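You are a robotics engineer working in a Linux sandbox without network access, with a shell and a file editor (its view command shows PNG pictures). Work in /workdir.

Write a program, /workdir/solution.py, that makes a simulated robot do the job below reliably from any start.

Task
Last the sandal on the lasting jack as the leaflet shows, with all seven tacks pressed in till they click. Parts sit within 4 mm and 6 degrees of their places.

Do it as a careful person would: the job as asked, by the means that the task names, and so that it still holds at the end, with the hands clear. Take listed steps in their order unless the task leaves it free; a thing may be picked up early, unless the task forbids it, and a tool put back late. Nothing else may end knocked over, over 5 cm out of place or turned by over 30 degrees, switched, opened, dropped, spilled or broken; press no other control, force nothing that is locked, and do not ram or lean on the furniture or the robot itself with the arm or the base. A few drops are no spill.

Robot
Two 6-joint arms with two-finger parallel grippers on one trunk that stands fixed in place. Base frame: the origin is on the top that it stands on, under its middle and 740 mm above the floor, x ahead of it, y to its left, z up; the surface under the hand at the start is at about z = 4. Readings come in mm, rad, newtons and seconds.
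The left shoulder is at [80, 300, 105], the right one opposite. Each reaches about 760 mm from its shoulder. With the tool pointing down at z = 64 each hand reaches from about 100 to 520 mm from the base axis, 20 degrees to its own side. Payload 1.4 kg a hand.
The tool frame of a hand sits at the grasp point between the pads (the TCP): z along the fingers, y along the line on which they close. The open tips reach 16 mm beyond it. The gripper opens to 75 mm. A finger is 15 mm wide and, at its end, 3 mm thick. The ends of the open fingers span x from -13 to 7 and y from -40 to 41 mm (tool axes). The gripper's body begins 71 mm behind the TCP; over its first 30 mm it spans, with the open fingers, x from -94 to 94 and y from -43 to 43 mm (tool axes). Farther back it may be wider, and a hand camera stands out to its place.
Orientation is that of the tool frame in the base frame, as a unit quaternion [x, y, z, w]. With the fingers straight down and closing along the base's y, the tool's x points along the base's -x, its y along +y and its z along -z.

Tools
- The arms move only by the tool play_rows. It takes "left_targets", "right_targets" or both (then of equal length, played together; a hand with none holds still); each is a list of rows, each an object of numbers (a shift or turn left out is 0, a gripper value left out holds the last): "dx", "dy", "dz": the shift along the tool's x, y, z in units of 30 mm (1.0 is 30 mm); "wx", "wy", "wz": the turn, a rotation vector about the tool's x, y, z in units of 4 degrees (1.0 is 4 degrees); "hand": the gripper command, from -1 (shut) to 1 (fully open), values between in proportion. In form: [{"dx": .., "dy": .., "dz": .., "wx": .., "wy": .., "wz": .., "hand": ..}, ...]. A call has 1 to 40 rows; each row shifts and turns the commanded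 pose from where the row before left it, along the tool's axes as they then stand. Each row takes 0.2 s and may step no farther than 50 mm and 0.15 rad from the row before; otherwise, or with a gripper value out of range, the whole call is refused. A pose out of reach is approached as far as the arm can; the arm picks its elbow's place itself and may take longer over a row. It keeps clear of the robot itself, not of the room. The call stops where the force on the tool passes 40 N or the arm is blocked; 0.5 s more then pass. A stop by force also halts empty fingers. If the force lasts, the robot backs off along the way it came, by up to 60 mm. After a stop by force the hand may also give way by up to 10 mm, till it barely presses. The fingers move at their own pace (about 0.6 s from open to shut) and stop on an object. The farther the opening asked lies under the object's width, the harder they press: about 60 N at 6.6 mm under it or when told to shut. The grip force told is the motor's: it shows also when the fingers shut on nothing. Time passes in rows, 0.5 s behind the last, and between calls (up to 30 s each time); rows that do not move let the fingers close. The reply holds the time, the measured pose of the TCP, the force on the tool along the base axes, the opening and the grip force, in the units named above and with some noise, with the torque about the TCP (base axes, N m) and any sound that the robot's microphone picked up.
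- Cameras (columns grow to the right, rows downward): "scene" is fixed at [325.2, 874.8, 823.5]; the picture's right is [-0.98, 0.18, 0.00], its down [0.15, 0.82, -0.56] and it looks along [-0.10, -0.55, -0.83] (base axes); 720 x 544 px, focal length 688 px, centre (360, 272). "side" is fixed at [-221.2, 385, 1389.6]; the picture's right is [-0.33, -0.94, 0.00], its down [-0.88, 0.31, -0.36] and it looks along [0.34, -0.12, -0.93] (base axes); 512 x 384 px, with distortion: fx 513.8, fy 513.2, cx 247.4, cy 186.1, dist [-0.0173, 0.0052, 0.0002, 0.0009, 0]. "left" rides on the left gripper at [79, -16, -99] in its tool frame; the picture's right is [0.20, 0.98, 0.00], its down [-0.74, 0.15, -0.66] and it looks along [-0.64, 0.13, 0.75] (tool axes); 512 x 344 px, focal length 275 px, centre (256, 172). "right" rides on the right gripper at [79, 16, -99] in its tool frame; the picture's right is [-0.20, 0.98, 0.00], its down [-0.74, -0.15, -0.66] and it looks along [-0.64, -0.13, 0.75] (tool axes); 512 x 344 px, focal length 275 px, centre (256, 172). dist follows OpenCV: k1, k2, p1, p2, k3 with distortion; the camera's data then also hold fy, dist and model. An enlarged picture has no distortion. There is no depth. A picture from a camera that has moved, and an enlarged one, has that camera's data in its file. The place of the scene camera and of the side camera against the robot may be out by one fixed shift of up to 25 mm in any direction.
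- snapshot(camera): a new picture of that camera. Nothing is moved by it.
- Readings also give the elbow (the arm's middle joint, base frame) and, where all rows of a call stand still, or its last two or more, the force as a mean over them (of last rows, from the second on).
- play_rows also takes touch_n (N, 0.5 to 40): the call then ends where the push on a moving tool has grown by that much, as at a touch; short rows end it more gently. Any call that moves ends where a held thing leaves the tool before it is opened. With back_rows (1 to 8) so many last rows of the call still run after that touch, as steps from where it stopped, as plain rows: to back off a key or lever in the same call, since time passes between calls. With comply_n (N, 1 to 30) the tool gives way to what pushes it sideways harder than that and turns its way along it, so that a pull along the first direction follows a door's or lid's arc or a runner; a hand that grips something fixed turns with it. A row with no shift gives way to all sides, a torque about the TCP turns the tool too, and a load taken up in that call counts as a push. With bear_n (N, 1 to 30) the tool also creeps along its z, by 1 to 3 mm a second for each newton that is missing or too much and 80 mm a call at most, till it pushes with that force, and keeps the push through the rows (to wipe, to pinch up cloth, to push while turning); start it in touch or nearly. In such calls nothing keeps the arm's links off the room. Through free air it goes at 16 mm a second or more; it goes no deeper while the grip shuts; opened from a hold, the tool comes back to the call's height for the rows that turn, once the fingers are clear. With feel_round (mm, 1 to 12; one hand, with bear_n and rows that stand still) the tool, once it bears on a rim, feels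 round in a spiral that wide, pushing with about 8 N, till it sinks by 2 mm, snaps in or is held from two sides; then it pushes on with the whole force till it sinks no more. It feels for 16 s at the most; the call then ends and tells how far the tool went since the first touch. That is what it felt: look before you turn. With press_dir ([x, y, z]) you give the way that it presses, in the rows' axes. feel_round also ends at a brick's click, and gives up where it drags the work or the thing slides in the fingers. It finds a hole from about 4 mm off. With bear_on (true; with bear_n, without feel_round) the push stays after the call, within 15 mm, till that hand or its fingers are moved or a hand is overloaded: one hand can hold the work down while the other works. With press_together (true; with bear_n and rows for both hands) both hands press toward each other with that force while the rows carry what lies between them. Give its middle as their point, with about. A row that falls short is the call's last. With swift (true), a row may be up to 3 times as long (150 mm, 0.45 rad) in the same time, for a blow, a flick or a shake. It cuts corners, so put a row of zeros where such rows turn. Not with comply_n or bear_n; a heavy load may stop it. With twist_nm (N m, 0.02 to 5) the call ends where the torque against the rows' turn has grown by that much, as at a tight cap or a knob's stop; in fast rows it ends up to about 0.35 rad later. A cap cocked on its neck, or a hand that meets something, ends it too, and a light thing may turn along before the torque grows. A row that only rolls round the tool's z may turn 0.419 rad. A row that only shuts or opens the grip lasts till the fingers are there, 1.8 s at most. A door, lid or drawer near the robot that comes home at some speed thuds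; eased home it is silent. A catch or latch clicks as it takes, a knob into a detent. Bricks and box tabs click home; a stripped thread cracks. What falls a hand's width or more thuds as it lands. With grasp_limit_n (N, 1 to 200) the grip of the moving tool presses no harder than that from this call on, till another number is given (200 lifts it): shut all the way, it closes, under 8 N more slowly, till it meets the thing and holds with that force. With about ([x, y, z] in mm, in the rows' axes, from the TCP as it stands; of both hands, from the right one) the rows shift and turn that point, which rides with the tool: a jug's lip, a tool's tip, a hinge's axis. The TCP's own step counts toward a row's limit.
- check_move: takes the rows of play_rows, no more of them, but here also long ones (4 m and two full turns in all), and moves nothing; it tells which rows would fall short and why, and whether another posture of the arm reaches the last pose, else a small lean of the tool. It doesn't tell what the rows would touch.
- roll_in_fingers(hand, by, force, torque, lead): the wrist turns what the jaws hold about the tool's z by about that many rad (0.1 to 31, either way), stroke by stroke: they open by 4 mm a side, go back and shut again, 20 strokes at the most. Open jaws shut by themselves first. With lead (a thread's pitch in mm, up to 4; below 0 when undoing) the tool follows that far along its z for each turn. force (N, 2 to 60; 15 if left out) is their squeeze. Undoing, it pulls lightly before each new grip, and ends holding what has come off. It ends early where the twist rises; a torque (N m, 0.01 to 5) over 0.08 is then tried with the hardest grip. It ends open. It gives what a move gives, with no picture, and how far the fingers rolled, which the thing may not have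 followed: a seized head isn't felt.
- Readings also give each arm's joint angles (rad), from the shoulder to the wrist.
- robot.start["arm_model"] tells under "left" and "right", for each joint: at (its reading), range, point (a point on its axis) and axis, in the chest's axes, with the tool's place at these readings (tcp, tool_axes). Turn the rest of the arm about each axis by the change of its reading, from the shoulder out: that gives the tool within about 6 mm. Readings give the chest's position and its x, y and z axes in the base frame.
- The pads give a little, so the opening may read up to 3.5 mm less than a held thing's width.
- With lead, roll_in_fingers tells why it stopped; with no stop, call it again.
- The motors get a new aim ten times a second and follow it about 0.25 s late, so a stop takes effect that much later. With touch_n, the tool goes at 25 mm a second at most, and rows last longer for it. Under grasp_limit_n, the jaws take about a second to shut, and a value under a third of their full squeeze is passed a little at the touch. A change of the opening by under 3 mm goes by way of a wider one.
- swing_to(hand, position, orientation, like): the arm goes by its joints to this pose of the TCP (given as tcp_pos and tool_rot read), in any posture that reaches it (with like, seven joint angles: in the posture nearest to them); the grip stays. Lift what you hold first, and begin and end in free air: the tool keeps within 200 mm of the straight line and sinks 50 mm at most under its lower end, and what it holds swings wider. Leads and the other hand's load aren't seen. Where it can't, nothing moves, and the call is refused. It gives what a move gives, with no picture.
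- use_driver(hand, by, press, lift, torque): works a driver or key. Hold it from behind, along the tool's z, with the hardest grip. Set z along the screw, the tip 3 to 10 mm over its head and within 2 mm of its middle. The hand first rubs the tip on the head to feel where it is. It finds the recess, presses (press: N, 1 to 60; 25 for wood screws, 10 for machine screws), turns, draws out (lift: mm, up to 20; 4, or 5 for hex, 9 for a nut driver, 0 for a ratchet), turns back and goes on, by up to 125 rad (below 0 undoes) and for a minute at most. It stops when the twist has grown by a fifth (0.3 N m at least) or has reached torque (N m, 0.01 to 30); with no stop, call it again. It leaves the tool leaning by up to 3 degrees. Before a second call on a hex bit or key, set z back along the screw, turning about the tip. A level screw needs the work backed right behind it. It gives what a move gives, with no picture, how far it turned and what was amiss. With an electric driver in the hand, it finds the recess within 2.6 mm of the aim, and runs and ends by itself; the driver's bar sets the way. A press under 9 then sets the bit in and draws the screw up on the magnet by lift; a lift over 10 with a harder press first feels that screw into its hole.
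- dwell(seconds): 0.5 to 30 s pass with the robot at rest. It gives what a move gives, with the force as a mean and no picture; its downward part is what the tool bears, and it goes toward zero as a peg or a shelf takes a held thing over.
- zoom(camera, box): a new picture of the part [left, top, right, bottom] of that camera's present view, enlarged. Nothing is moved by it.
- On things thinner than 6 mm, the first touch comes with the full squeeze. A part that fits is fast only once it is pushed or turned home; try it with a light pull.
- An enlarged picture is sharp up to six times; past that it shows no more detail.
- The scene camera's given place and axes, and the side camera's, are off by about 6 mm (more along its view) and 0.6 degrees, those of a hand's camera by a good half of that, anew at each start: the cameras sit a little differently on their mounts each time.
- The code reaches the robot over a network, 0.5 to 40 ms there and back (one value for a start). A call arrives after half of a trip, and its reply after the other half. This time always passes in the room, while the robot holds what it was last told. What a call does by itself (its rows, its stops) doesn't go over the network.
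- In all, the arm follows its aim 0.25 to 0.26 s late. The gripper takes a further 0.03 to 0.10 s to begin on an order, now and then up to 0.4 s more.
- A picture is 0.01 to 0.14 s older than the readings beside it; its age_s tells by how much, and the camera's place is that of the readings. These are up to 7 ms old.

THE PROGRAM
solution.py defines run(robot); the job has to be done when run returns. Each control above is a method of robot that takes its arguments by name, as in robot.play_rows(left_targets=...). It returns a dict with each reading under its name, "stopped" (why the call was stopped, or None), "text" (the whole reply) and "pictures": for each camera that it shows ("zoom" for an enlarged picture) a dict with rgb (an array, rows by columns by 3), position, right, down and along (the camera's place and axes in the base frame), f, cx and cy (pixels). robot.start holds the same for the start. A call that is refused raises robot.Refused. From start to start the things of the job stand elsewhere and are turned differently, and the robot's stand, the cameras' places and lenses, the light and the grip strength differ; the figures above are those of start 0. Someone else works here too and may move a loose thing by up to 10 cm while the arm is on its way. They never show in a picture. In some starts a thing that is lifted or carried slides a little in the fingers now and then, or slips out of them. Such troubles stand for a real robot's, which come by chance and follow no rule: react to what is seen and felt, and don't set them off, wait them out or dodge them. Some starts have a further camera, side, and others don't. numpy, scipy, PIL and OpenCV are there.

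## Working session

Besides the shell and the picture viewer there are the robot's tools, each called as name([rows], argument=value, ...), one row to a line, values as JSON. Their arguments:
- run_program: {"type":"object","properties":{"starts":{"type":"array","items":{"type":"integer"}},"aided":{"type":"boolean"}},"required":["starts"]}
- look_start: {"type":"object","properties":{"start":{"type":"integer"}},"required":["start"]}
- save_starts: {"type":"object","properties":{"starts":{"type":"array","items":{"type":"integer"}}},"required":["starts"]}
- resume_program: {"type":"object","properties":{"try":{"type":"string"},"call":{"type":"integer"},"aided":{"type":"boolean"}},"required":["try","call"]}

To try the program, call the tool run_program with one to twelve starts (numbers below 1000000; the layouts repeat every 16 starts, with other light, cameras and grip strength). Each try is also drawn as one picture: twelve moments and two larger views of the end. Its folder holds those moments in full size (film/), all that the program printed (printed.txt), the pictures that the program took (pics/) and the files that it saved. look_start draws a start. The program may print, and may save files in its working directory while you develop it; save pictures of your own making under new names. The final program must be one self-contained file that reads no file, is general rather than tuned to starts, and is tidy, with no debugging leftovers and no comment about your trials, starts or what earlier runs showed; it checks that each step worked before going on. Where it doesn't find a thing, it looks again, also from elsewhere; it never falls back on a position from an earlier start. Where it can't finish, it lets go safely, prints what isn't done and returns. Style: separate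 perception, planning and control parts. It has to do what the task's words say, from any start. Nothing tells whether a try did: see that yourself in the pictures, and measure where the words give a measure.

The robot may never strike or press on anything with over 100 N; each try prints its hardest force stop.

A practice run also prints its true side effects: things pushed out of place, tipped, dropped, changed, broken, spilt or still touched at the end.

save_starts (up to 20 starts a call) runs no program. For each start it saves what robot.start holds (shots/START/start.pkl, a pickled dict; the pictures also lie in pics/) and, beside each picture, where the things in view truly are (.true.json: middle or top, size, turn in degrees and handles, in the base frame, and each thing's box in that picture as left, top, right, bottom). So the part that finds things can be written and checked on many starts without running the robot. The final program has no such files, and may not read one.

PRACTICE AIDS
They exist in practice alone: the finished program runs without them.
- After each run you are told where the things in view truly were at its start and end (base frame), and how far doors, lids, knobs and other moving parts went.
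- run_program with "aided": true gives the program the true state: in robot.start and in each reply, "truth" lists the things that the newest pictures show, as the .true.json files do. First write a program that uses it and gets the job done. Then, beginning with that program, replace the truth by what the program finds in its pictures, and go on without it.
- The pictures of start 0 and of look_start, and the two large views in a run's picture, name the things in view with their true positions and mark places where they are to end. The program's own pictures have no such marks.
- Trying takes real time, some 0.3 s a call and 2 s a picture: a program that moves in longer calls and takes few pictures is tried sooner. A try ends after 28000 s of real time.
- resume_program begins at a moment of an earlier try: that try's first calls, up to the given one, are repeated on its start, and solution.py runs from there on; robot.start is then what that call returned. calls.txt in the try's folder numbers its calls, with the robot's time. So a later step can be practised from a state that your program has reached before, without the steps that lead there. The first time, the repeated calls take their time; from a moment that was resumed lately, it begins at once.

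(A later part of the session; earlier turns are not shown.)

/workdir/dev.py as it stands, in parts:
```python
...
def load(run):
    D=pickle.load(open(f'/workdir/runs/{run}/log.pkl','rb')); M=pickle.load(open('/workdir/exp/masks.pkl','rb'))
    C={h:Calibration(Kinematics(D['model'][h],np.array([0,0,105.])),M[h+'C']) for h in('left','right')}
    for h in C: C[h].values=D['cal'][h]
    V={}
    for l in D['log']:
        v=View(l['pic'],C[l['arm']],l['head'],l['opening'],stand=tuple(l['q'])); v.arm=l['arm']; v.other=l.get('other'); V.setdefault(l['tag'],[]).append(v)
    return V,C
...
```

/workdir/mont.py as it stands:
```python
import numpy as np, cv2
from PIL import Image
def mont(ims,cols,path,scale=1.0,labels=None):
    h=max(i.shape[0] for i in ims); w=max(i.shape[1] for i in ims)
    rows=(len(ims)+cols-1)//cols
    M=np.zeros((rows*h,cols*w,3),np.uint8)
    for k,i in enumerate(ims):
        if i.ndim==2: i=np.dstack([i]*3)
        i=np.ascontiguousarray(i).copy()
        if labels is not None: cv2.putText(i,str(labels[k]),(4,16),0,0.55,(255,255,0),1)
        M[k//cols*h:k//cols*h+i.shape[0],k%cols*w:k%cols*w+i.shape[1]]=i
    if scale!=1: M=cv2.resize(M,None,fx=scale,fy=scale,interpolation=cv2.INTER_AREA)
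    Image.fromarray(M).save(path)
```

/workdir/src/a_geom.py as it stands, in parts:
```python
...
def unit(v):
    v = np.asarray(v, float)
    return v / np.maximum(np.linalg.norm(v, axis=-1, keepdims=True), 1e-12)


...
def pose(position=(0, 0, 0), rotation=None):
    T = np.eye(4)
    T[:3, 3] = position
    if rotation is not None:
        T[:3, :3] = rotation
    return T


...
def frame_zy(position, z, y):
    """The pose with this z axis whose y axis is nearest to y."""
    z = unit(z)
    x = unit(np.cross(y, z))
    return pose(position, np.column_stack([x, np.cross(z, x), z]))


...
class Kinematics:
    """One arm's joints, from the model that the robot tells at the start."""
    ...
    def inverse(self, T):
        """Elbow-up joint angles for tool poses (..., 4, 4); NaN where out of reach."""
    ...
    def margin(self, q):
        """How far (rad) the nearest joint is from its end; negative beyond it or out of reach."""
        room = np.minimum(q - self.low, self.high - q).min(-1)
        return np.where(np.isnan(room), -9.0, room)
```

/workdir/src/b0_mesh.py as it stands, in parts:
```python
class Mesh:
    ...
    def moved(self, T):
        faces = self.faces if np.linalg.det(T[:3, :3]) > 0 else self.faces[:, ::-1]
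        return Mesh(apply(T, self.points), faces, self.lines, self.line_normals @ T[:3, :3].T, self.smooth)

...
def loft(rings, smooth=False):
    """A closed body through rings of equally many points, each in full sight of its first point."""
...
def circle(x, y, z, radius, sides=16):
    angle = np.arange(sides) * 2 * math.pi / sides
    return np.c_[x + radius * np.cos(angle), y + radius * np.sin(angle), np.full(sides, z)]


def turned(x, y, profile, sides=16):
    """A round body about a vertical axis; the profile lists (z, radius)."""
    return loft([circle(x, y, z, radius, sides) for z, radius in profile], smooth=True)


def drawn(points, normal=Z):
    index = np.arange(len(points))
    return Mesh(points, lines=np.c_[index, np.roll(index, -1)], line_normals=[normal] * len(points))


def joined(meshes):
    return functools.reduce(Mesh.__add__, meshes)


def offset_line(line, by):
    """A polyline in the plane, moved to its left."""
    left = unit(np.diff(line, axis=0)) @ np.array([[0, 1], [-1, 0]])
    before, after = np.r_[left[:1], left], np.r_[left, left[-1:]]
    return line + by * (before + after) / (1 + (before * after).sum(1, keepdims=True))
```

View /workdir/pics/a.png

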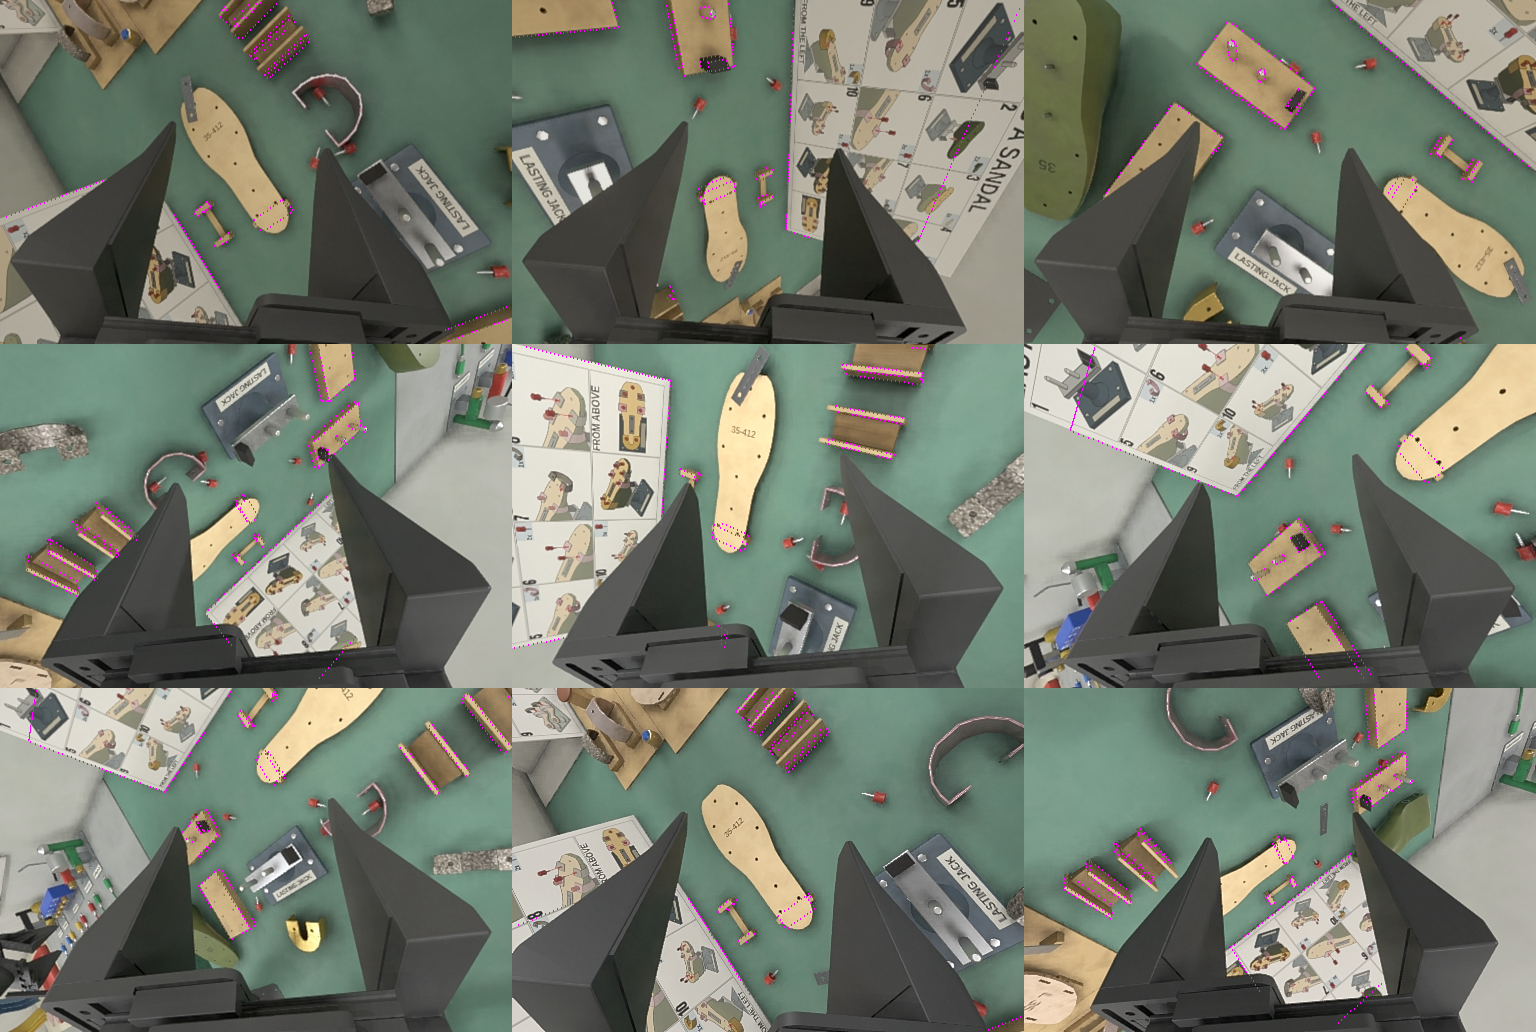

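```bash
cd /workdir && cat > src/b1_parts.py <<'E'


# ======================================================================
# What the parts, the bench and the hands look like
#
# The last's frame has its origin at the heel end of the sole, x toward the toe and z out of the sole.
# The parts that go on it share these axes; the bench is given in the jack's frame.
# ======================================================================

LAST_SECTIONS = np.array([      # x, depth, half widths at the shares of the depth in LAST_LEVELS
    [0.6, 53.0, 7.1, 6.8, 6.3, 5.3, 4.6, 4.2, 3.8], [9.2, 66.8, 18.3, 17.7, 16.4, 13.6, 11.6, 10.5, 9.8],
    [22, 73.8, 23.9, 23.4, 21.8, 17.6, 14.6, 12.6, 11.3], [46, 73.8, 25.5, 25.4, 23.9, 18.9, 15.1, 12.6, 11.4],
    [85, 73.8, 25.8, 25.7, 24.2, 19.5, 15.3, 12.6, 11.4], [101, 65.2, 27.2, 27.1, 25.4, 21.1, 16.5, 13.0, 11.4],
    [116, 53.0, 31.1, 31.0, 29.5, 24.9, 19.1, 14.3, 11.9], [131, 43.0, 35.4, 35.3, 34.2, 28.7, 22.0, 15.3, 12.3],
    [146, 36.1, 37.6, 37.5, 36.5, 30.6, 22.9, 15.2, 11.7], [161, 31.1, 38.0, 37.9, 36.9, 30.8, 22.3, 15.0, 10.3],
    [181, 26.0, 36.6, 36.5, 35.1, 29.5, 20.7, 14.8, 7.4], [201, 21.5, 32.5, 32.4, 30.1, 25.7, 19.0, 14.4, 4.0],
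    [213.4, 18.2, 27.6, 27.5, 25.3, 22.2, 17.8, 13.7, 1.8], [221, 14.2, 23.0, 22.9, 21.0, 19.0, 15.9, 12.2, 0.6],
    [225.8, 12.1, 17.2, 17.1, 15.7, 14.3, 12.3, 9.4, 0.2]])
LAST_LEVELS = np.array([0, 0.2, 0.45, 0.68, 0.85, 0.96, 1])
INSOLE_OUTLINE = [(0, 5.1), (3, 11.4), (10.8, 19.4), (21.4, 23.7), (46, 25.8), (86, 26.1), (101, 27.6), (116, 31.5),
                  (131, 35.9), (146, 38.0), (161, 38.3), (181, 36.9), (201, 32.9), (214.3, 27.4), (222, 22.2), (226, 16.3)]
HOLES = {"vamp strap": [(140, -27), (140, 27)], "toe band": [(185, -24), (185, 24)],
         "heel piece": [(34, -16), (34, 16), (210, 0)]}
PINS = (64, 108)
INSOLE, SHEET, SHANK = 2.4, 1.8, 1.5        # thicknesses
TAB_TOP = INSOLE + SHEET
LAST_ON_JACK = pose([-50.3, 0, 134])
LAST_ON_STAND = pose([-206.1, 145.3, 88])
MIRROR = np.diag([1.0, -1, 1, 1])


def hole_rims(places, z, radius, normal=Z):
    return joined([drawn(circle(x, y, z + 0.05 * normal[2], radius, 12), normal) for x, y in places])


def last_shape():
    halves = [np.c_[np.full(7, row[0]), row[2:], -row[1] * LAST_LEVELS] for row in LAST_SECTIONS]
    body = loft([np.r_[half, half[::-1] * [1, -1, 1]] for half in halves])
    pins = [turned(x, 0, [(0, 1.65), (5.4, 1.65), (8.8, 0.5)], 8) for x in PINS]
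    return joined([body, hole_rims(sum(HOLES.values(), []), 0, 1.6), hole_rims([(30.8, 0), (69.8, 0)], -73.8, 6.3, -Z)] + pins)


def insole_shape():
    holes = sum(HOLES.values(), []) + [(x, 0) for x in PINS]
    sheet = loft([[(x, w, 0), (x, -w, 0), (x, -w, -INSOLE), (x, w, -INSOLE)] for x, w in INSOLE_OUTLINE])
    return sheet + hole_rims(holes, 0, 2.1) + hole_rims(holes, -INSOLE, 2.1, -Z)


def shank_shape():
    holes = [(-22, 0), (22, 0)]
    return joined([box([-32, 32], [-8, 8], [-SHANK, 0]), box([-13.8, 13.8], [-1.6, 1.6], [0, 0.7]),
                   hole_rims(holes, 0, 2.55), hole_rims(holes, -SHANK, 2.55, -Z)])


def strap_rims(half_width, heel_side, toe_side):
    """The outer lines of a strap's two rims, from one tab's end round to the other's."""
    halves = [np.c_[np.full(len(side), x), side] for x, side in ((-half_width, heel_side), (half_width, toe_side))]
    return np.array([np.r_[half, half[::-1] * [1, -1, 1]] for half in halves])


def strap_shape(rims, hole):
    inner = [np.c_[rim[:, 0], offset_line(rim[:, 1:], -SHEET)] for rim in rims]
    holes = [(0, -hole), (0, hole)]
    band = loft(np.stack([rims[0], rims[1], inner[1], inner[0]], 1))
    return band + hole_rims(holes, 0, 2.55) + hole_rims(holes, -SHEET, 2.55, -Z)


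VAMP_RIMS = strap_rims(
    12, [(18, 0), (42.4, 0), (42.4, -12.8), (39.7, -26.9), (30.3, -41.8), (22.6, -48.3), (12.3, -53.9)],
    [(18, 0), (42.4, 0), (42.4, -10.4), (39.7, -21.8), (30.2, -33.6), (22.5, -38.6), (12.3, -42.9)])
BAND_RIMS = strap_rims(
    11, [(15.1, 0), (41.8, 0), (41.5, -10.4), (39.0, -19.0), (29.6, -28.9), (22.6, -32.9), (12.2, -36.3)],
    [(15.1, 0), (38.0, 0), (37.6, -9.8), (35.4, -17.0), (26.8, -25.4), (20.6, -28.3), (12.4, -31.0)])


def heel_shape():
    halves = ([(14, 29.3), (-12.6, 28.2), (-26.4, 22.2), (-34.7, 13.8), (-38, 5.6)],
              [(14, 7.7), (-9, 7.7), (-14.8, 5.7), (-17.7, 3.9), (-18.6, 1.6)])
    outer, inner = [np.r_[half, np.array(half)[::-1] * [1, -1]] for half in halves]
    wall = offset_line(outer, 2.0)
    corners = [(wall, -SHEET), (wall, -28.7), (outer, -28.7), (outer, 0), (inner, 0), (inner, -SHEET)]
    holes = [(0, -16), (0, 16)]
    body = loft(np.stack([np.c_[line, np.full(len(line), z)] for line, z in corners], 1))
    return body + hole_rims(holes, 0, 2.45) + hole_rims(holes, -SHEET, 2.45, -Z)


def tack_shape():
    head = turned(0, 0, [(0, 5.0), (0.9, 5.9), (2.5, 5.95), (7, 5.3), (11.5, 5.75), (13.4, 5.95), (14, 5.5)])
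    return head + turned(0, 0, [(-12, 0.15), (-8.6, 0.9), (0, 0.9)], 8)


def posts(x, y, z):
    """The two posts and the toe rest that carry the last, standing on the level z."""
    pair = [turned(x + dx, y, [(z, 4.6), (z + top - 2.6, 4.6), (z + top, 3)], 12) for dx, top in ((-19.5, 36), (19.5, 21.8))]
    return joined(pair + [box([x + 60.8, x + 71], [y - 10.7, y + 10.7], [z, z + 26.4])])


JACK = joined([box([-64.3, 64.3], [-49.8, 39.1], [0, 8.2]), box([-36.3, 72.2], [-13.6, 13.6], [52.4, 60.2]),
               turned(0, 0, [(8.2, 27), (16, 17.3), (52.4, 14.2)]), posts(0, 0, 60.2),
               drawn([(-45, -47.7, 8.5), (45.5, -47.7, 8.5), (45.5, -31.1, 8.5), (-45, -31.1, 8.5)])])
STAND = box([-204, -80], [115, 175], [0, 14]) + posts(-155.8, 145.3, 14)
RACKS = [([-196, -130], [-65, 65], [0, 18]),                                            # tack block
         ([91, 99], [205, 234], [0, 14]), ([99, 145], [215, 224], [0, 14]), ([145, 153], [205, 234], [0, 14]),
         ([234, 270.5], [-34, 34], [0, 36]), ([300.5, 333], [-34, 34], [0, 28]),         # strap racks
         ([81, 90], [108, 168], [0, 14]), ([90, 270], [130, 146], [0, 14])]              # insole rack
NEIGHBOURS = [([380, 900], [-85, 460], [0, 75]), ([430, 900], [280, 460], [0, 300]),     # the next job's kit
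              ([-1200, 1200], [450, 600], [0, 600]), ([-1200, -335], [300, 460], [0, 500])]
LEAFLET = pose([0, 275, 0], rot(X * -30.8 * DEG)), ([-154, 267], [0, 200], [-20, 312])
BENCH_TOP = [-333, 378], [-290, 420]

FINGER_SECTIONS = np.array([    # z, the rear and front x, the inner y, the outer y at the rear and at the front
    [14.1, -1.9, 5.0, 0, 0.5, 0.5], [12.65, -5.6, 6.8, 0, 1.1, 2.3], [5.05, -12.2, 7.2, 0, 2.0, 3.4],
    [-2.0, -17.9, 7.3, 0, 3.6, 4.55], [-12.45, -25.9, 7.5, 0, 5.7, 6.15], [-22, -34.0, 7.7, 0.5, 9.3, 9.6],
    [-37, -46.8, 8.0, 1.3, 16.2, 15.5], [-47, -59.3, 8.0, 2.0, 20.6, 19.7], [-54, -84, 8.0, 2.5, 24.0, 23.7],
    [-63, -86, 8.0, 2.5, 27.0, 27.0]])


@functools.lru_cache(64)
def fingers(opening, swell=0.0):
    """Both fingers in the tool frame, if wanted a little larger than life."""
    one = loft([[(rear - swell, inner, z + swell), (front + swell, inner, z + swell),
                 (front + swell, at_front + swell, z + swell), (rear - swell, at_rear + swell, z + swell)]
                for z, rear, front, inner, at_rear, at_front in FINGER_SECTIONS]).moved(pose(Y * opening / 2))
    return one + one.moved(MIRROR)


@functools.lru_cache(64)
def hand_shape(opening):
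    """What of the hand hides things from its own camera."""
    bases = [box([-88, 10], sorted([side * opening / 2, side * (opening / 2 + 28)]), [-76, -58]) for side in (-1, 1)]
    return joined([fingers(opening, 0.6), box([-94, 12], [-50, 50], [-100, -60])] + bases)


def gripper_grips(centre, closing, approach, width, reach, tilts, cost=0.0, touching=False):
    """Grasps about one line of closing: the fingertips pass the centre by the reach, along the approach."""
    tip = np.array([(x, 0, z) for z, rear, front, *_ in FINGER_SECTIONS[:5] for x in (rear, front)])
    closing = unit(closing)
    approach = unit(approach - closing * np.dot(approach, closing))
    grasps = []
    for tilt, side in itertools.product(tilts, (1, -1)):
        R = frame_zy(centre, rot(closing * tilt * DEG) @ approach, side * closing)[:3, :3]
        middle = R @ [0.5, 0, min(10, 14 - reach / 2)]
        origin = centre - middle + approach * (reach - ((tip @ R.T - middle) @ approach).max())
        grasps.append(Grasp(pose(origin, R), width, approach, touching, cost + 0.4 * (tilt / 45) ** 2))
    return grasps
E
python - <<'E'
from dev import *
for n,m in (('last',last_shape()),('vamp',strap_shape(VAMP_RIMS,27)),('band',strap_shape(BAND_RIMS,24)),('heel',heel_shape()),('ins',insole_shape()),('tack',tack_shape())):
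    v=np.linalg.det(m.points[m.faces])/6; print(n,len(m.faces),v.sum()/1000,(m.points[m.faces].sum(1)/4*v[:,None]).sum(0)/v.sum())
# reach study: tool poses at the jack
D=pickle.load(open('runs/009_start6/log.pkl','rb'))
for h,pts in (('left',[(275,10,152),(275,-120,160),(275,310,152),(275,356,160),(225,60,152)]),('right',[(275,10,152),(275,56,160),(275,180,160),(275,356,160)])):
    k=Kinematics(D['model'][h],np.array([0,0,105.]))
    for p in pts:
        print(h,p,'tilt toward toe:',[t for t in range(-90,91,10) if max(k.margin(k.inverse(frame_zy(p,[0,-np.sin(t*DEG),-np.cos(t*DEG)],s*X))) for s in(1,-1))>0.05])
E
```

```text
last 504 519.7569543872964 [ 97.31  -0.03 -25.28]
vamp 108 8.246211842072418 [ -0.19  -1.73 -23.62]
band 108 6.514785531500038 [ -0.24  -0.4  -16.48]
heel 116 10.96521520413112 [-14.54   0.   -10.25]
ins 124 31.762104000000008 [122.5   0.   -1.2]
tack 264 1.393268315823108 [-0.  -0.   6.8]
left (275, 10, 152) tilt toward toe: [10, 20, 30, 40, 50, 60, 70, 80, 90]
left (275, -120, 160) tilt toward toe: [30, 40, 50, 60, 70, 80, 90]
left (275, 310, 152) tilt toward toe: [-20, -10, 0, 10, 20]
left (275, 356, 160) tilt toward toe: [-40, -30, -20, -10, 0]
left (225, 60, 152) tilt toward toe: [0, 10, 20, 30, 40, 50, 60, 70, 80, 90]
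right (275, 10, 152) tilt toward toe: [-90, -80, -70, -60, -50, -40, -30, -20, -10]
right (275, 56, 160) tilt toward toe: [-90, -80, -70, -60, -50, -40, -30, -20]
right (275, 180, 160) tilt toward toe: [-90, -80, -70, -60, -50, -40]
right (275, 356, 160) tilt toward toe: [-90, -80, -70]
```

```bash
cd /workdir; ls -la . src exp runs; wc -l src/*.py dev.py
```

```text
.:
total 160
drwxr-xr-x  8 agent agent  4096 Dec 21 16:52 .
drwxr-xr-x 22 root  root   4096 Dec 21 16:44 ..
-rw-r--r--  1 agent agent  6785 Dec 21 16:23 dev.py
drwxr-xr-x  2 agent agent  4096 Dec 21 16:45 exp
-rw-r--r--  1 agent agent  2150 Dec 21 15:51 fitk.py
-rw-r--r--  1 agent agent  1857 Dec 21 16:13 fitk2.py
-rw-r--r--  1 agent agent  3964 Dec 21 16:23 m2_fing.pkl
-rw-r--r--  1 agent agent  3099 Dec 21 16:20 m2_heel.pkl
-rw-r--r--  1 agent agent  1527 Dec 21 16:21 m2_ins.pkl
-rw-r--r--  1 agent agent  6059 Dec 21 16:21 m2_last.pkl
-rw-r--r--  1 agent agent  3503 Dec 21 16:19 m2_toe.pkl
-rw-r--r--  1 agent agent  2543 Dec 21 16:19 m2_vamp.pkl
-rw-r--r--  1 agent agent  1930 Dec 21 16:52 m_bench.py
-rw-r--r--  1 agent agent  2023 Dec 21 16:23 m_fing.py
-rw-r--r--  1 agent agent  1258 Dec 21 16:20 m_heel.py
-rw-r--r--  1 agent agent  2580 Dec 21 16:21 m_ins.py
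-rw-r--r--  1 agent agent  1119 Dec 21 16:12 m_jack.py
-rw-r--r--  1 agent agent  2379 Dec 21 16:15 m_last.pkl
-rw-r--r--  1 agent agent  2615 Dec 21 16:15 m_last.py
-rw-r--r--  1 agent agent  1222 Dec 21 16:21 m_last2.py
-rw-r--r--  1 agent agent  2068 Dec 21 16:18 m_strap.py
-rw-r--r--  1 agent agent  1018 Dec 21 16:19 m_strap2.py
-rw-r--r--  1 agent agent   909 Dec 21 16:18 m_toe.pkl
-rw-r--r--  1 agent agent   748 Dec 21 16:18 m_vamp.pkl
-rw-r--r--  1 agent agent   630 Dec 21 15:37 mont.py
drwxr-xr-x  2 agent agent  4096 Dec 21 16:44 pics
drwxr-xr-x 16 agent agent  4096 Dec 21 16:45 runs
-rw-r--r--  1 agent agent  4658 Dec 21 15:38 sfm.py
drwxr-xr-x 18 agent agent  4096 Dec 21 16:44 shots
-rw-r--r--  1 agent agent 10630 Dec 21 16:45 solution.py
drwxr-xr-x  2 agent agent  4096 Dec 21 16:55 src
drwxr-xr-x  3 agent agent  4096 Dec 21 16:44 start0
-rw-r--r--  1 agent agent  1463 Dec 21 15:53 t_cal.py
-rw-r--r--  1 agent agent   662 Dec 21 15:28 truth.py

exp:
total 384
drwxr-xr-x 2 agent agent   4096 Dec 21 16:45 .
drwxr-xr-x 8 agent agent   4096 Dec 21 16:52 ..
-rw-r--r-- 1 agent agent   2264 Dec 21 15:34 base.py
-rw-r--r-- 1 agent agent   1245 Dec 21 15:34 e1.py
-rw-r--r-- 1 agent agent   4111 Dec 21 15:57 e2.py
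-rw-r--r-- 1 agent agent   5795 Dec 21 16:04 e3.py
-rw-r--r-- 1 agent agent   1909 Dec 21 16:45 e4.py
-rw-r--r-- 1 agent agent 354160 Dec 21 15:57 masks.pkl

runs:
total 64
drwxr-xr-x 16 agent agent 4096 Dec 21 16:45 .
drwxr-xr-x  8 agent agent 4096 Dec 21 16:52 ..
drwxr-xr-x  2 agent agent 4096 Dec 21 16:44 002_start13
drwxr-xr-x  2 agent agent 4096 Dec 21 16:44 003_start13
drwxr-xr-x  2 agent agent 4096 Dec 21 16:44 004_start6
drwxr-xr-x  2 agent agent 4096 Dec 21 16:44 005_start22
drwxr-xr-x  2 agent agent 4096 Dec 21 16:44 005_start6
drwxr-xr-x  2 agent agent 4096 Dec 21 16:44 006_start12
drwxr-xr-x  2 agent agent 4096 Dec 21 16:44 006_start6
drwxr-xr-x  2 agent agent 4096 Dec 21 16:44 007_start10
drwxr-xr-x  2 agent agent 4096 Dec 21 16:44 007_start12
drwxr-xr-x  2 agent agent 4096 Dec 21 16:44 007_start6
drwxr-xr-x  2 agent agent 4096 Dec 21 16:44 008_start22
drwxr-xr-x  2 agent agent 4096 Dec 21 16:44 008_start6
drwxr-xr-x  4 agent agent 4096 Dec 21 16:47 009_start22
drwxr-xr-x  4 agent agent 4096 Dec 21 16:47 009_start6

src:
total 60
drwxr-xr-x 2 agent agent  4096 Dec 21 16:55 .
drwxr-xr-x 8 agent agent  4096 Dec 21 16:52 ..
-rw-r--r-- 1 agent agent  6457 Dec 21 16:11 a_geom.py
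-rw-r--r-- 1 agent agent  4393 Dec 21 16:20 b0_mesh.py
-rw-r--r-- 1 agent agent  8507 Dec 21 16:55 b1_parts.py
-rw-r--r-- 1 agent agent 11082 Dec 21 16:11 c1_calib.py
-rw-r--r-- 1 agent agent  9219 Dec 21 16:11 c2_fit.py
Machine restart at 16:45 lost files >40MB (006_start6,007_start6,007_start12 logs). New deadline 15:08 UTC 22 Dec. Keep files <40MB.
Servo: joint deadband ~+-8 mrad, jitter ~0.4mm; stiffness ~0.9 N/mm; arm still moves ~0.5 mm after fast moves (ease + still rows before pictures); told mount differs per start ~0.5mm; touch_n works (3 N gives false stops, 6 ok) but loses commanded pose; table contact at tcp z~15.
  168 src/a_geom.py
   96 src/b0_mesh.py
  145 src/b1_parts.py
  233 src/c1_calib.py
  162 src/c2_fit.py
  101 dev.py
  905 total
```

```bash
cd /workdir; cat src/a_geom.py src/b0_mesh.py
```

```text
import functools
import itertools
import math

import cv2
import numpy as np
from scipy import ndimage
from scipy.optimize import least_squares
from scipy.spatial import ConvexHull, cKDTree
from scipy.spatial.transform import Rotation

# ======================================================================
# Geometry: poses are 4x4 matrices, lengths are mm
# ======================================================================

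X, Y, Z = np.eye(3)
DEG = math.pi / 180


def unit(v):
    v = np.asarray(v, float)
    return v / np.maximum(np.linalg.norm(v, axis=-1, keepdims=True), 1e-12)


def rot(vector):
    return cv2.Rodrigues(np.asarray(vector, float).reshape(3, 1))[0]


def rotvec(matrix):
    return Rotation.from_matrix(matrix[..., :3, :3]).as_rotvec()


def pose(position=(0, 0, 0), rotation=None):
    T = np.eye(4)
    T[:3, 3] = position
    if rotation is not None:
        T[:3, :3] = rotation
    return T


def twist(v):
    """The pose given by a shift v[:3] and a rotation vector v[3:]."""
    return pose(v[:3], rot(v[3:6]))


def inv(T):
    return pose(-T[:3, :3].T @ T[:3, 3], T[:3, :3].T)


def apply(T, points):
    return np.asarray(points, float) @ T[:3, :3].T + T[:3, 3]


def shifted(T, by):
    return pose(T[:3, 3] + by, T[:3, :3])


def turned_about(T, point, vector):
    R = rot(vector)
    return pose(point - R @ point, R) @ T


def frame_zy(position, z, y):
    """The pose with this z axis whose y axis is nearest to y."""
    z = unit(z)
    x = unit(np.cross(y, z))
    return pose(position, np.column_stack([x, np.cross(z, x), z]))


def gap(A, B):
    """Distance (mm) and angle (rad) between two poses."""
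    cosine = (np.trace(A[:3, :3].T @ B[:3, :3]) - 1) / 2
    return np.linalg.norm(A[:3, 3] - B[:3, 3]), math.acos(min(1.0, max(-1.0, cosine)))


def blend(A, B, share):
    turn = rotvec(B[:3, :3] @ A[:3, :3].T)
    return pose(A[:3, 3] + share * (B[:3, 3] - A[:3, 3]), rot(share * turn) @ A[:3, :3])


def axis_rotations(axis, angles):
    """Rotation matrices about one axis for an array of angles."""
    K = np.cross(np.eye(3), axis)
    s, c = np.sin(angles)[..., None, None], np.cos(angles)[..., None, None]
    return np.eye(3) + s * K + (1 - c) * (K @ K)


class Kinematics:
    """One arm's joints, from the model that the robot tells at the start."""

    JOINTS = [0, 1, 3, 4, 5, 6]

    def __init__(self, model, chest):
        self.at = np.array(model["at"])[self.JOINTS]
        self.low, self.high = np.array(model["range"])[self.JOINTS].T
        self.points = np.array(model["point"])[self.JOINTS] + chest
        self.axes = unit(np.array(model["axis"])[self.JOINTS])
        axes = Rotation.from_matrix(np.array(model["tool_axes"]).T).as_matrix()
        self.tool = pose(np.array(model["tcp"]) + chest, axes)
        p, a = self.points, self.axes
        self.base = p[0]
        wrist = p[5] + a[5] * np.dot(p[4] - p[5], a[5])
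        self.wrist_in_tool = apply(inv(self.tool), wrist)
        self.ahead = unit(np.cross(a[1], Z))
        flat = [np.array([np.dot(v - p[0], self.ahead), v[2]]) for v in (p[1], p[2], p[3], wrist)]
        self.shoulder = flat[0]
        links = np.diff(flat, axis=0)
        self.lengths = np.linalg.norm(links, axis=1)
        self.slopes = np.arctan2(links[:, 0], links[:, 1])

    def frames(self, q):
        """How each link has moved from the model's posture: (..., 6, 4, 4)."""
        q = np.asarray(q, float)
        out = np.zeros(q.shape[:-1] + (6, 4, 4))
        T = np.eye(4)
        for j in range(6):
            step = np.zeros(q.shape[:-1] + (4, 4))
            R = axis_rotations(self.axes[j], q[..., j] - self.at[j])
            step[..., :3, :3], step[..., 3, 3] = R, 1
            step[..., :3, 3] = self.points[j] - R @ self.points[j]
            T = T @ step
            out[..., j, :, :] = T
        return out

    def forward(self, q):
        return self.frames(q)[..., 5, :, :] @ self.tool

    def joint_lines(self, q):
        """A point on each joint's axis, the axes, and the tool's pose."""
        F = self.frames(q)
        points = np.einsum("...jab,jb->...ja", F[..., :3, :3], self.points) + F[..., :3, 3]
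        axes = np.einsum("...jab,jb->...ja", F[..., :3, :3], self.axes)
        return points, axes, F[..., 5, :, :] @ self.tool

    def jacobian(self, q):
        points, axes, T = self.joint_lines(q)
        return np.vstack([np.cross(axes, T[:3, 3] - points).T, axes.T])

    def inverse(self, T):
        """Elbow-up joint angles for tool poses (..., 4, 4); NaN where out of reach."""
        R = T[..., :3, :3]
        wrist = R @ self.wrist_in_tool + T[..., :3, 3]
        flat = wrist - self.base
        yaw = np.arctan2(flat @ np.cross(Z, self.ahead), flat @ self.ahead)
        basis = np.column_stack([self.ahead, np.cross(Z, self.ahead), Z])
        rest = np.swapaxes(axis_rotations(Z, yaw), -1, -2) @ R @ self.tool[:3, :3].T
        along = rest @ self.tool[:3, 2] @ basis
        own = self.tool[:3, 2] @ basis
        side = np.arcsin(np.clip(along[..., 1], -1, 1)) - math.asin(own[1])
        pitch = np.arctan2(-along[..., 0], -along[..., 2]) - math.atan2(-own[0], -own[2])
        swing = side * np.sign(np.cross(self.axes[4], self.tool[:3, 2]) @ basis[:, 1])
        done = axis_rotations(self.axes[1], pitch) @ axis_rotations(self.axes[4], swing)
        spin = np.swapaxes(done, -1, -2) @ rest @ self.tool[:3, 0]
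        roll = np.arctan2(spin @ np.cross(self.axes[5], self.tool[:3, 0]), spin @ self.tool[:3, 0])
        upper, fore, hand = self.lengths
        r = np.hypot(flat[..., 0], flat[..., 1]) - hand * np.sin(self.slopes[2] + pitch) - self.shoulder[0]
        z = wrist[..., 2] - hand * np.cos(self.slopes[2] + pitch) - self.shoulder[1]
        with np.errstate(invalid="ignore"):
            bend = np.arccos((r * r + z * z - upper ** 2 - fore ** 2) / (2 * upper * fore))
        lift = np.arctan2(r, z) - np.arctan2(fore * np.sin(bend), upper + fore * np.cos(bend))
        d2, d3 = lift - self.slopes[0], bend - (self.slopes[1] - self.slopes[0])
        d4 = (pitch - d2 - d3 + self.at[3] + math.pi) % (2 * math.pi) - math.pi - self.at[3]
        return self.at + np.stack([yaw * self.axes[0][2], d2, d3, d4, swing, roll], -1)

    def margin(self, q):
        """How far (rad) the nearest joint is from its end; negative beyond it or out of reach."""
        room = np.minimum(q - self.low, self.high - q).min(-1)
        return np.where(np.isnan(room), -9.0, room)


class Mesh:
    """A triangle mesh with lines drawn on it (rims of holes, labels)."""

    def __init__(self, points, faces=(), lines=(), line_normals=(), smooth=False):
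        self.points = np.asarray(points, float).reshape(-1, 3)
        self.faces = np.asarray(faces, int).reshape(-1, 3)
        self.lines = np.asarray(lines, int).reshape(-1, 2)
        self.line_normals = np.asarray(line_normals, float).reshape(-1, 3)
        self.smooth = np.broadcast_to(smooth, len(self.faces))
        self._edges = None

    def __add__(self, other):
        n = len(self.points)
        return Mesh(np.r_[self.points, other.points], np.r_[self.faces, other.faces + n],
                    np.r_[self.lines, other.lines + n], np.r_[self.line_normals, other.line_normals],
                    np.r_[self.smooth, other.smooth])

    def moved(self, T):
        faces = self.faces if np.linalg.det(T[:3, :3]) > 0 else self.faces[:, ::-1]
        return Mesh(apply(T, self.points), faces, self.lines, self.line_normals @ T[:3, :3].T, self.smooth)

    @property
    def normals(self):
        a, b, c = self.points[self.faces].transpose(1, 0, 2)
        return unit(np.cross(b - a, c - a))

    @property
    def edges(self):
        """Each edge's two ends, the normals on both of its sides, and whether it is a visible crease."""
        if self._edges is None:
            ends = self.faces[:, [0, 1, 1, 2, 2, 0]].reshape(-1, 2)
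            order = np.argsort(ends.min(1) * len(self.points) + ends.max(1), kind="stable").reshape(-1, 2)
            sides = self.normals[order // 3]
            cosine = (sides[:, 0] * sides[:, 1]).sum(1)
            crease = (cosine < math.cos(50 * DEG)) & ~self.smooth[order // 3].all(1)
            keep = cosine < 0.99999
            self._edges = (np.r_[ends[order[:, 0]][keep], self.lines],
                           np.r_[sides[keep], np.repeat(self.line_normals[:, None], 2, 1)],
                           np.r_[crease[keep], np.ones(len(self.lines), bool)])
        return self._edges

    def surface(self, spacing):
        """Points spread over the surface, no farther apart than about this."""
        out = []
        for a, b, c in self.points[self.faces]:
            n = int(max(np.linalg.norm(b - a), np.linalg.norm(c - b), np.linalg.norm(a - c)) * 2 / spacing) + 1
            i, j = np.triu_indices(n + 1)
            out.append(a + np.outer(i / n, b - a) + np.outer(1 - j / n, c - a))
        out = np.concatenate(out)
        return out[np.unique(np.round(out / spacing), axis=0, return_index=True)[1]]


def loft(rings, smooth=False):
    """A closed body through rings of equally many points, each in full sight of its first point."""
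    rings = np.asarray(rings, float)
    index = np.arange(rings.shape[0] * rings.shape[1]).reshape(rings.shape[:2])
    a, b = index[:-1], np.roll(index, -1, 1)[:-1]
    c, d = index[1:], np.roll(index, -1, 1)[1:]
    walls = np.r_[np.stack([a, b, d], -1).reshape(-1, 3), np.stack([a, d, c], -1).reshape(-1, 3)]
    caps = [(r[0], r[k], r[k + 1]) for r in (np.roll(index[0, ::-1], 1), index[-1]) for k in range(1, len(r) - 1)]
    faces, points = np.r_[walls, caps], rings.reshape(-1, 3)
    if np.linalg.det(points[faces]).sum() < 0:
        faces = faces[:, ::-1]
    return Mesh(points, faces, smooth=(np.arange(len(faces)) < len(walls)) & smooth)


def box(xs, ys, zs):
    return loft([[(xs[i], ys[j], z) for i, j in ((0, 0), (1, 0), (1, 1), (0, 1))] for z in zs])


def circle(x, y, z, radius, sides=16):
    angle = np.arange(sides) * 2 * math.pi / sides
    return np.c_[x + radius * np.cos(angle), y + radius * np.sin(angle), np.full(sides, z)]


def turned(x, y, profile, sides=16):
    """A round body about a vertical axis; the profile lists (z, radius)."""
    return loft([circle(x, y, z, radius, sides) for z, radius in profile], smooth=True)


def drawn(points, normal=Z):
    index = np.arange(len(points))
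    return Mesh(points, lines=np.c_[index, np.roll(index, -1)], line_normals=[normal] * len(points))


def joined(meshes):
    return functools.reduce(Mesh.__add__, meshes)


def offset_line(line, by):
    """A polyline in the plane, moved to its left."""
    left = unit(np.diff(line, axis=0)) @ np.array([[0, 1], [-1, 0]])
    before, after = np.r_[left[:1], left], np.r_[left, left[-1:]]
    return line + by * (before + after) / (1 + (before * after).sum(1, keepdims=True))
```

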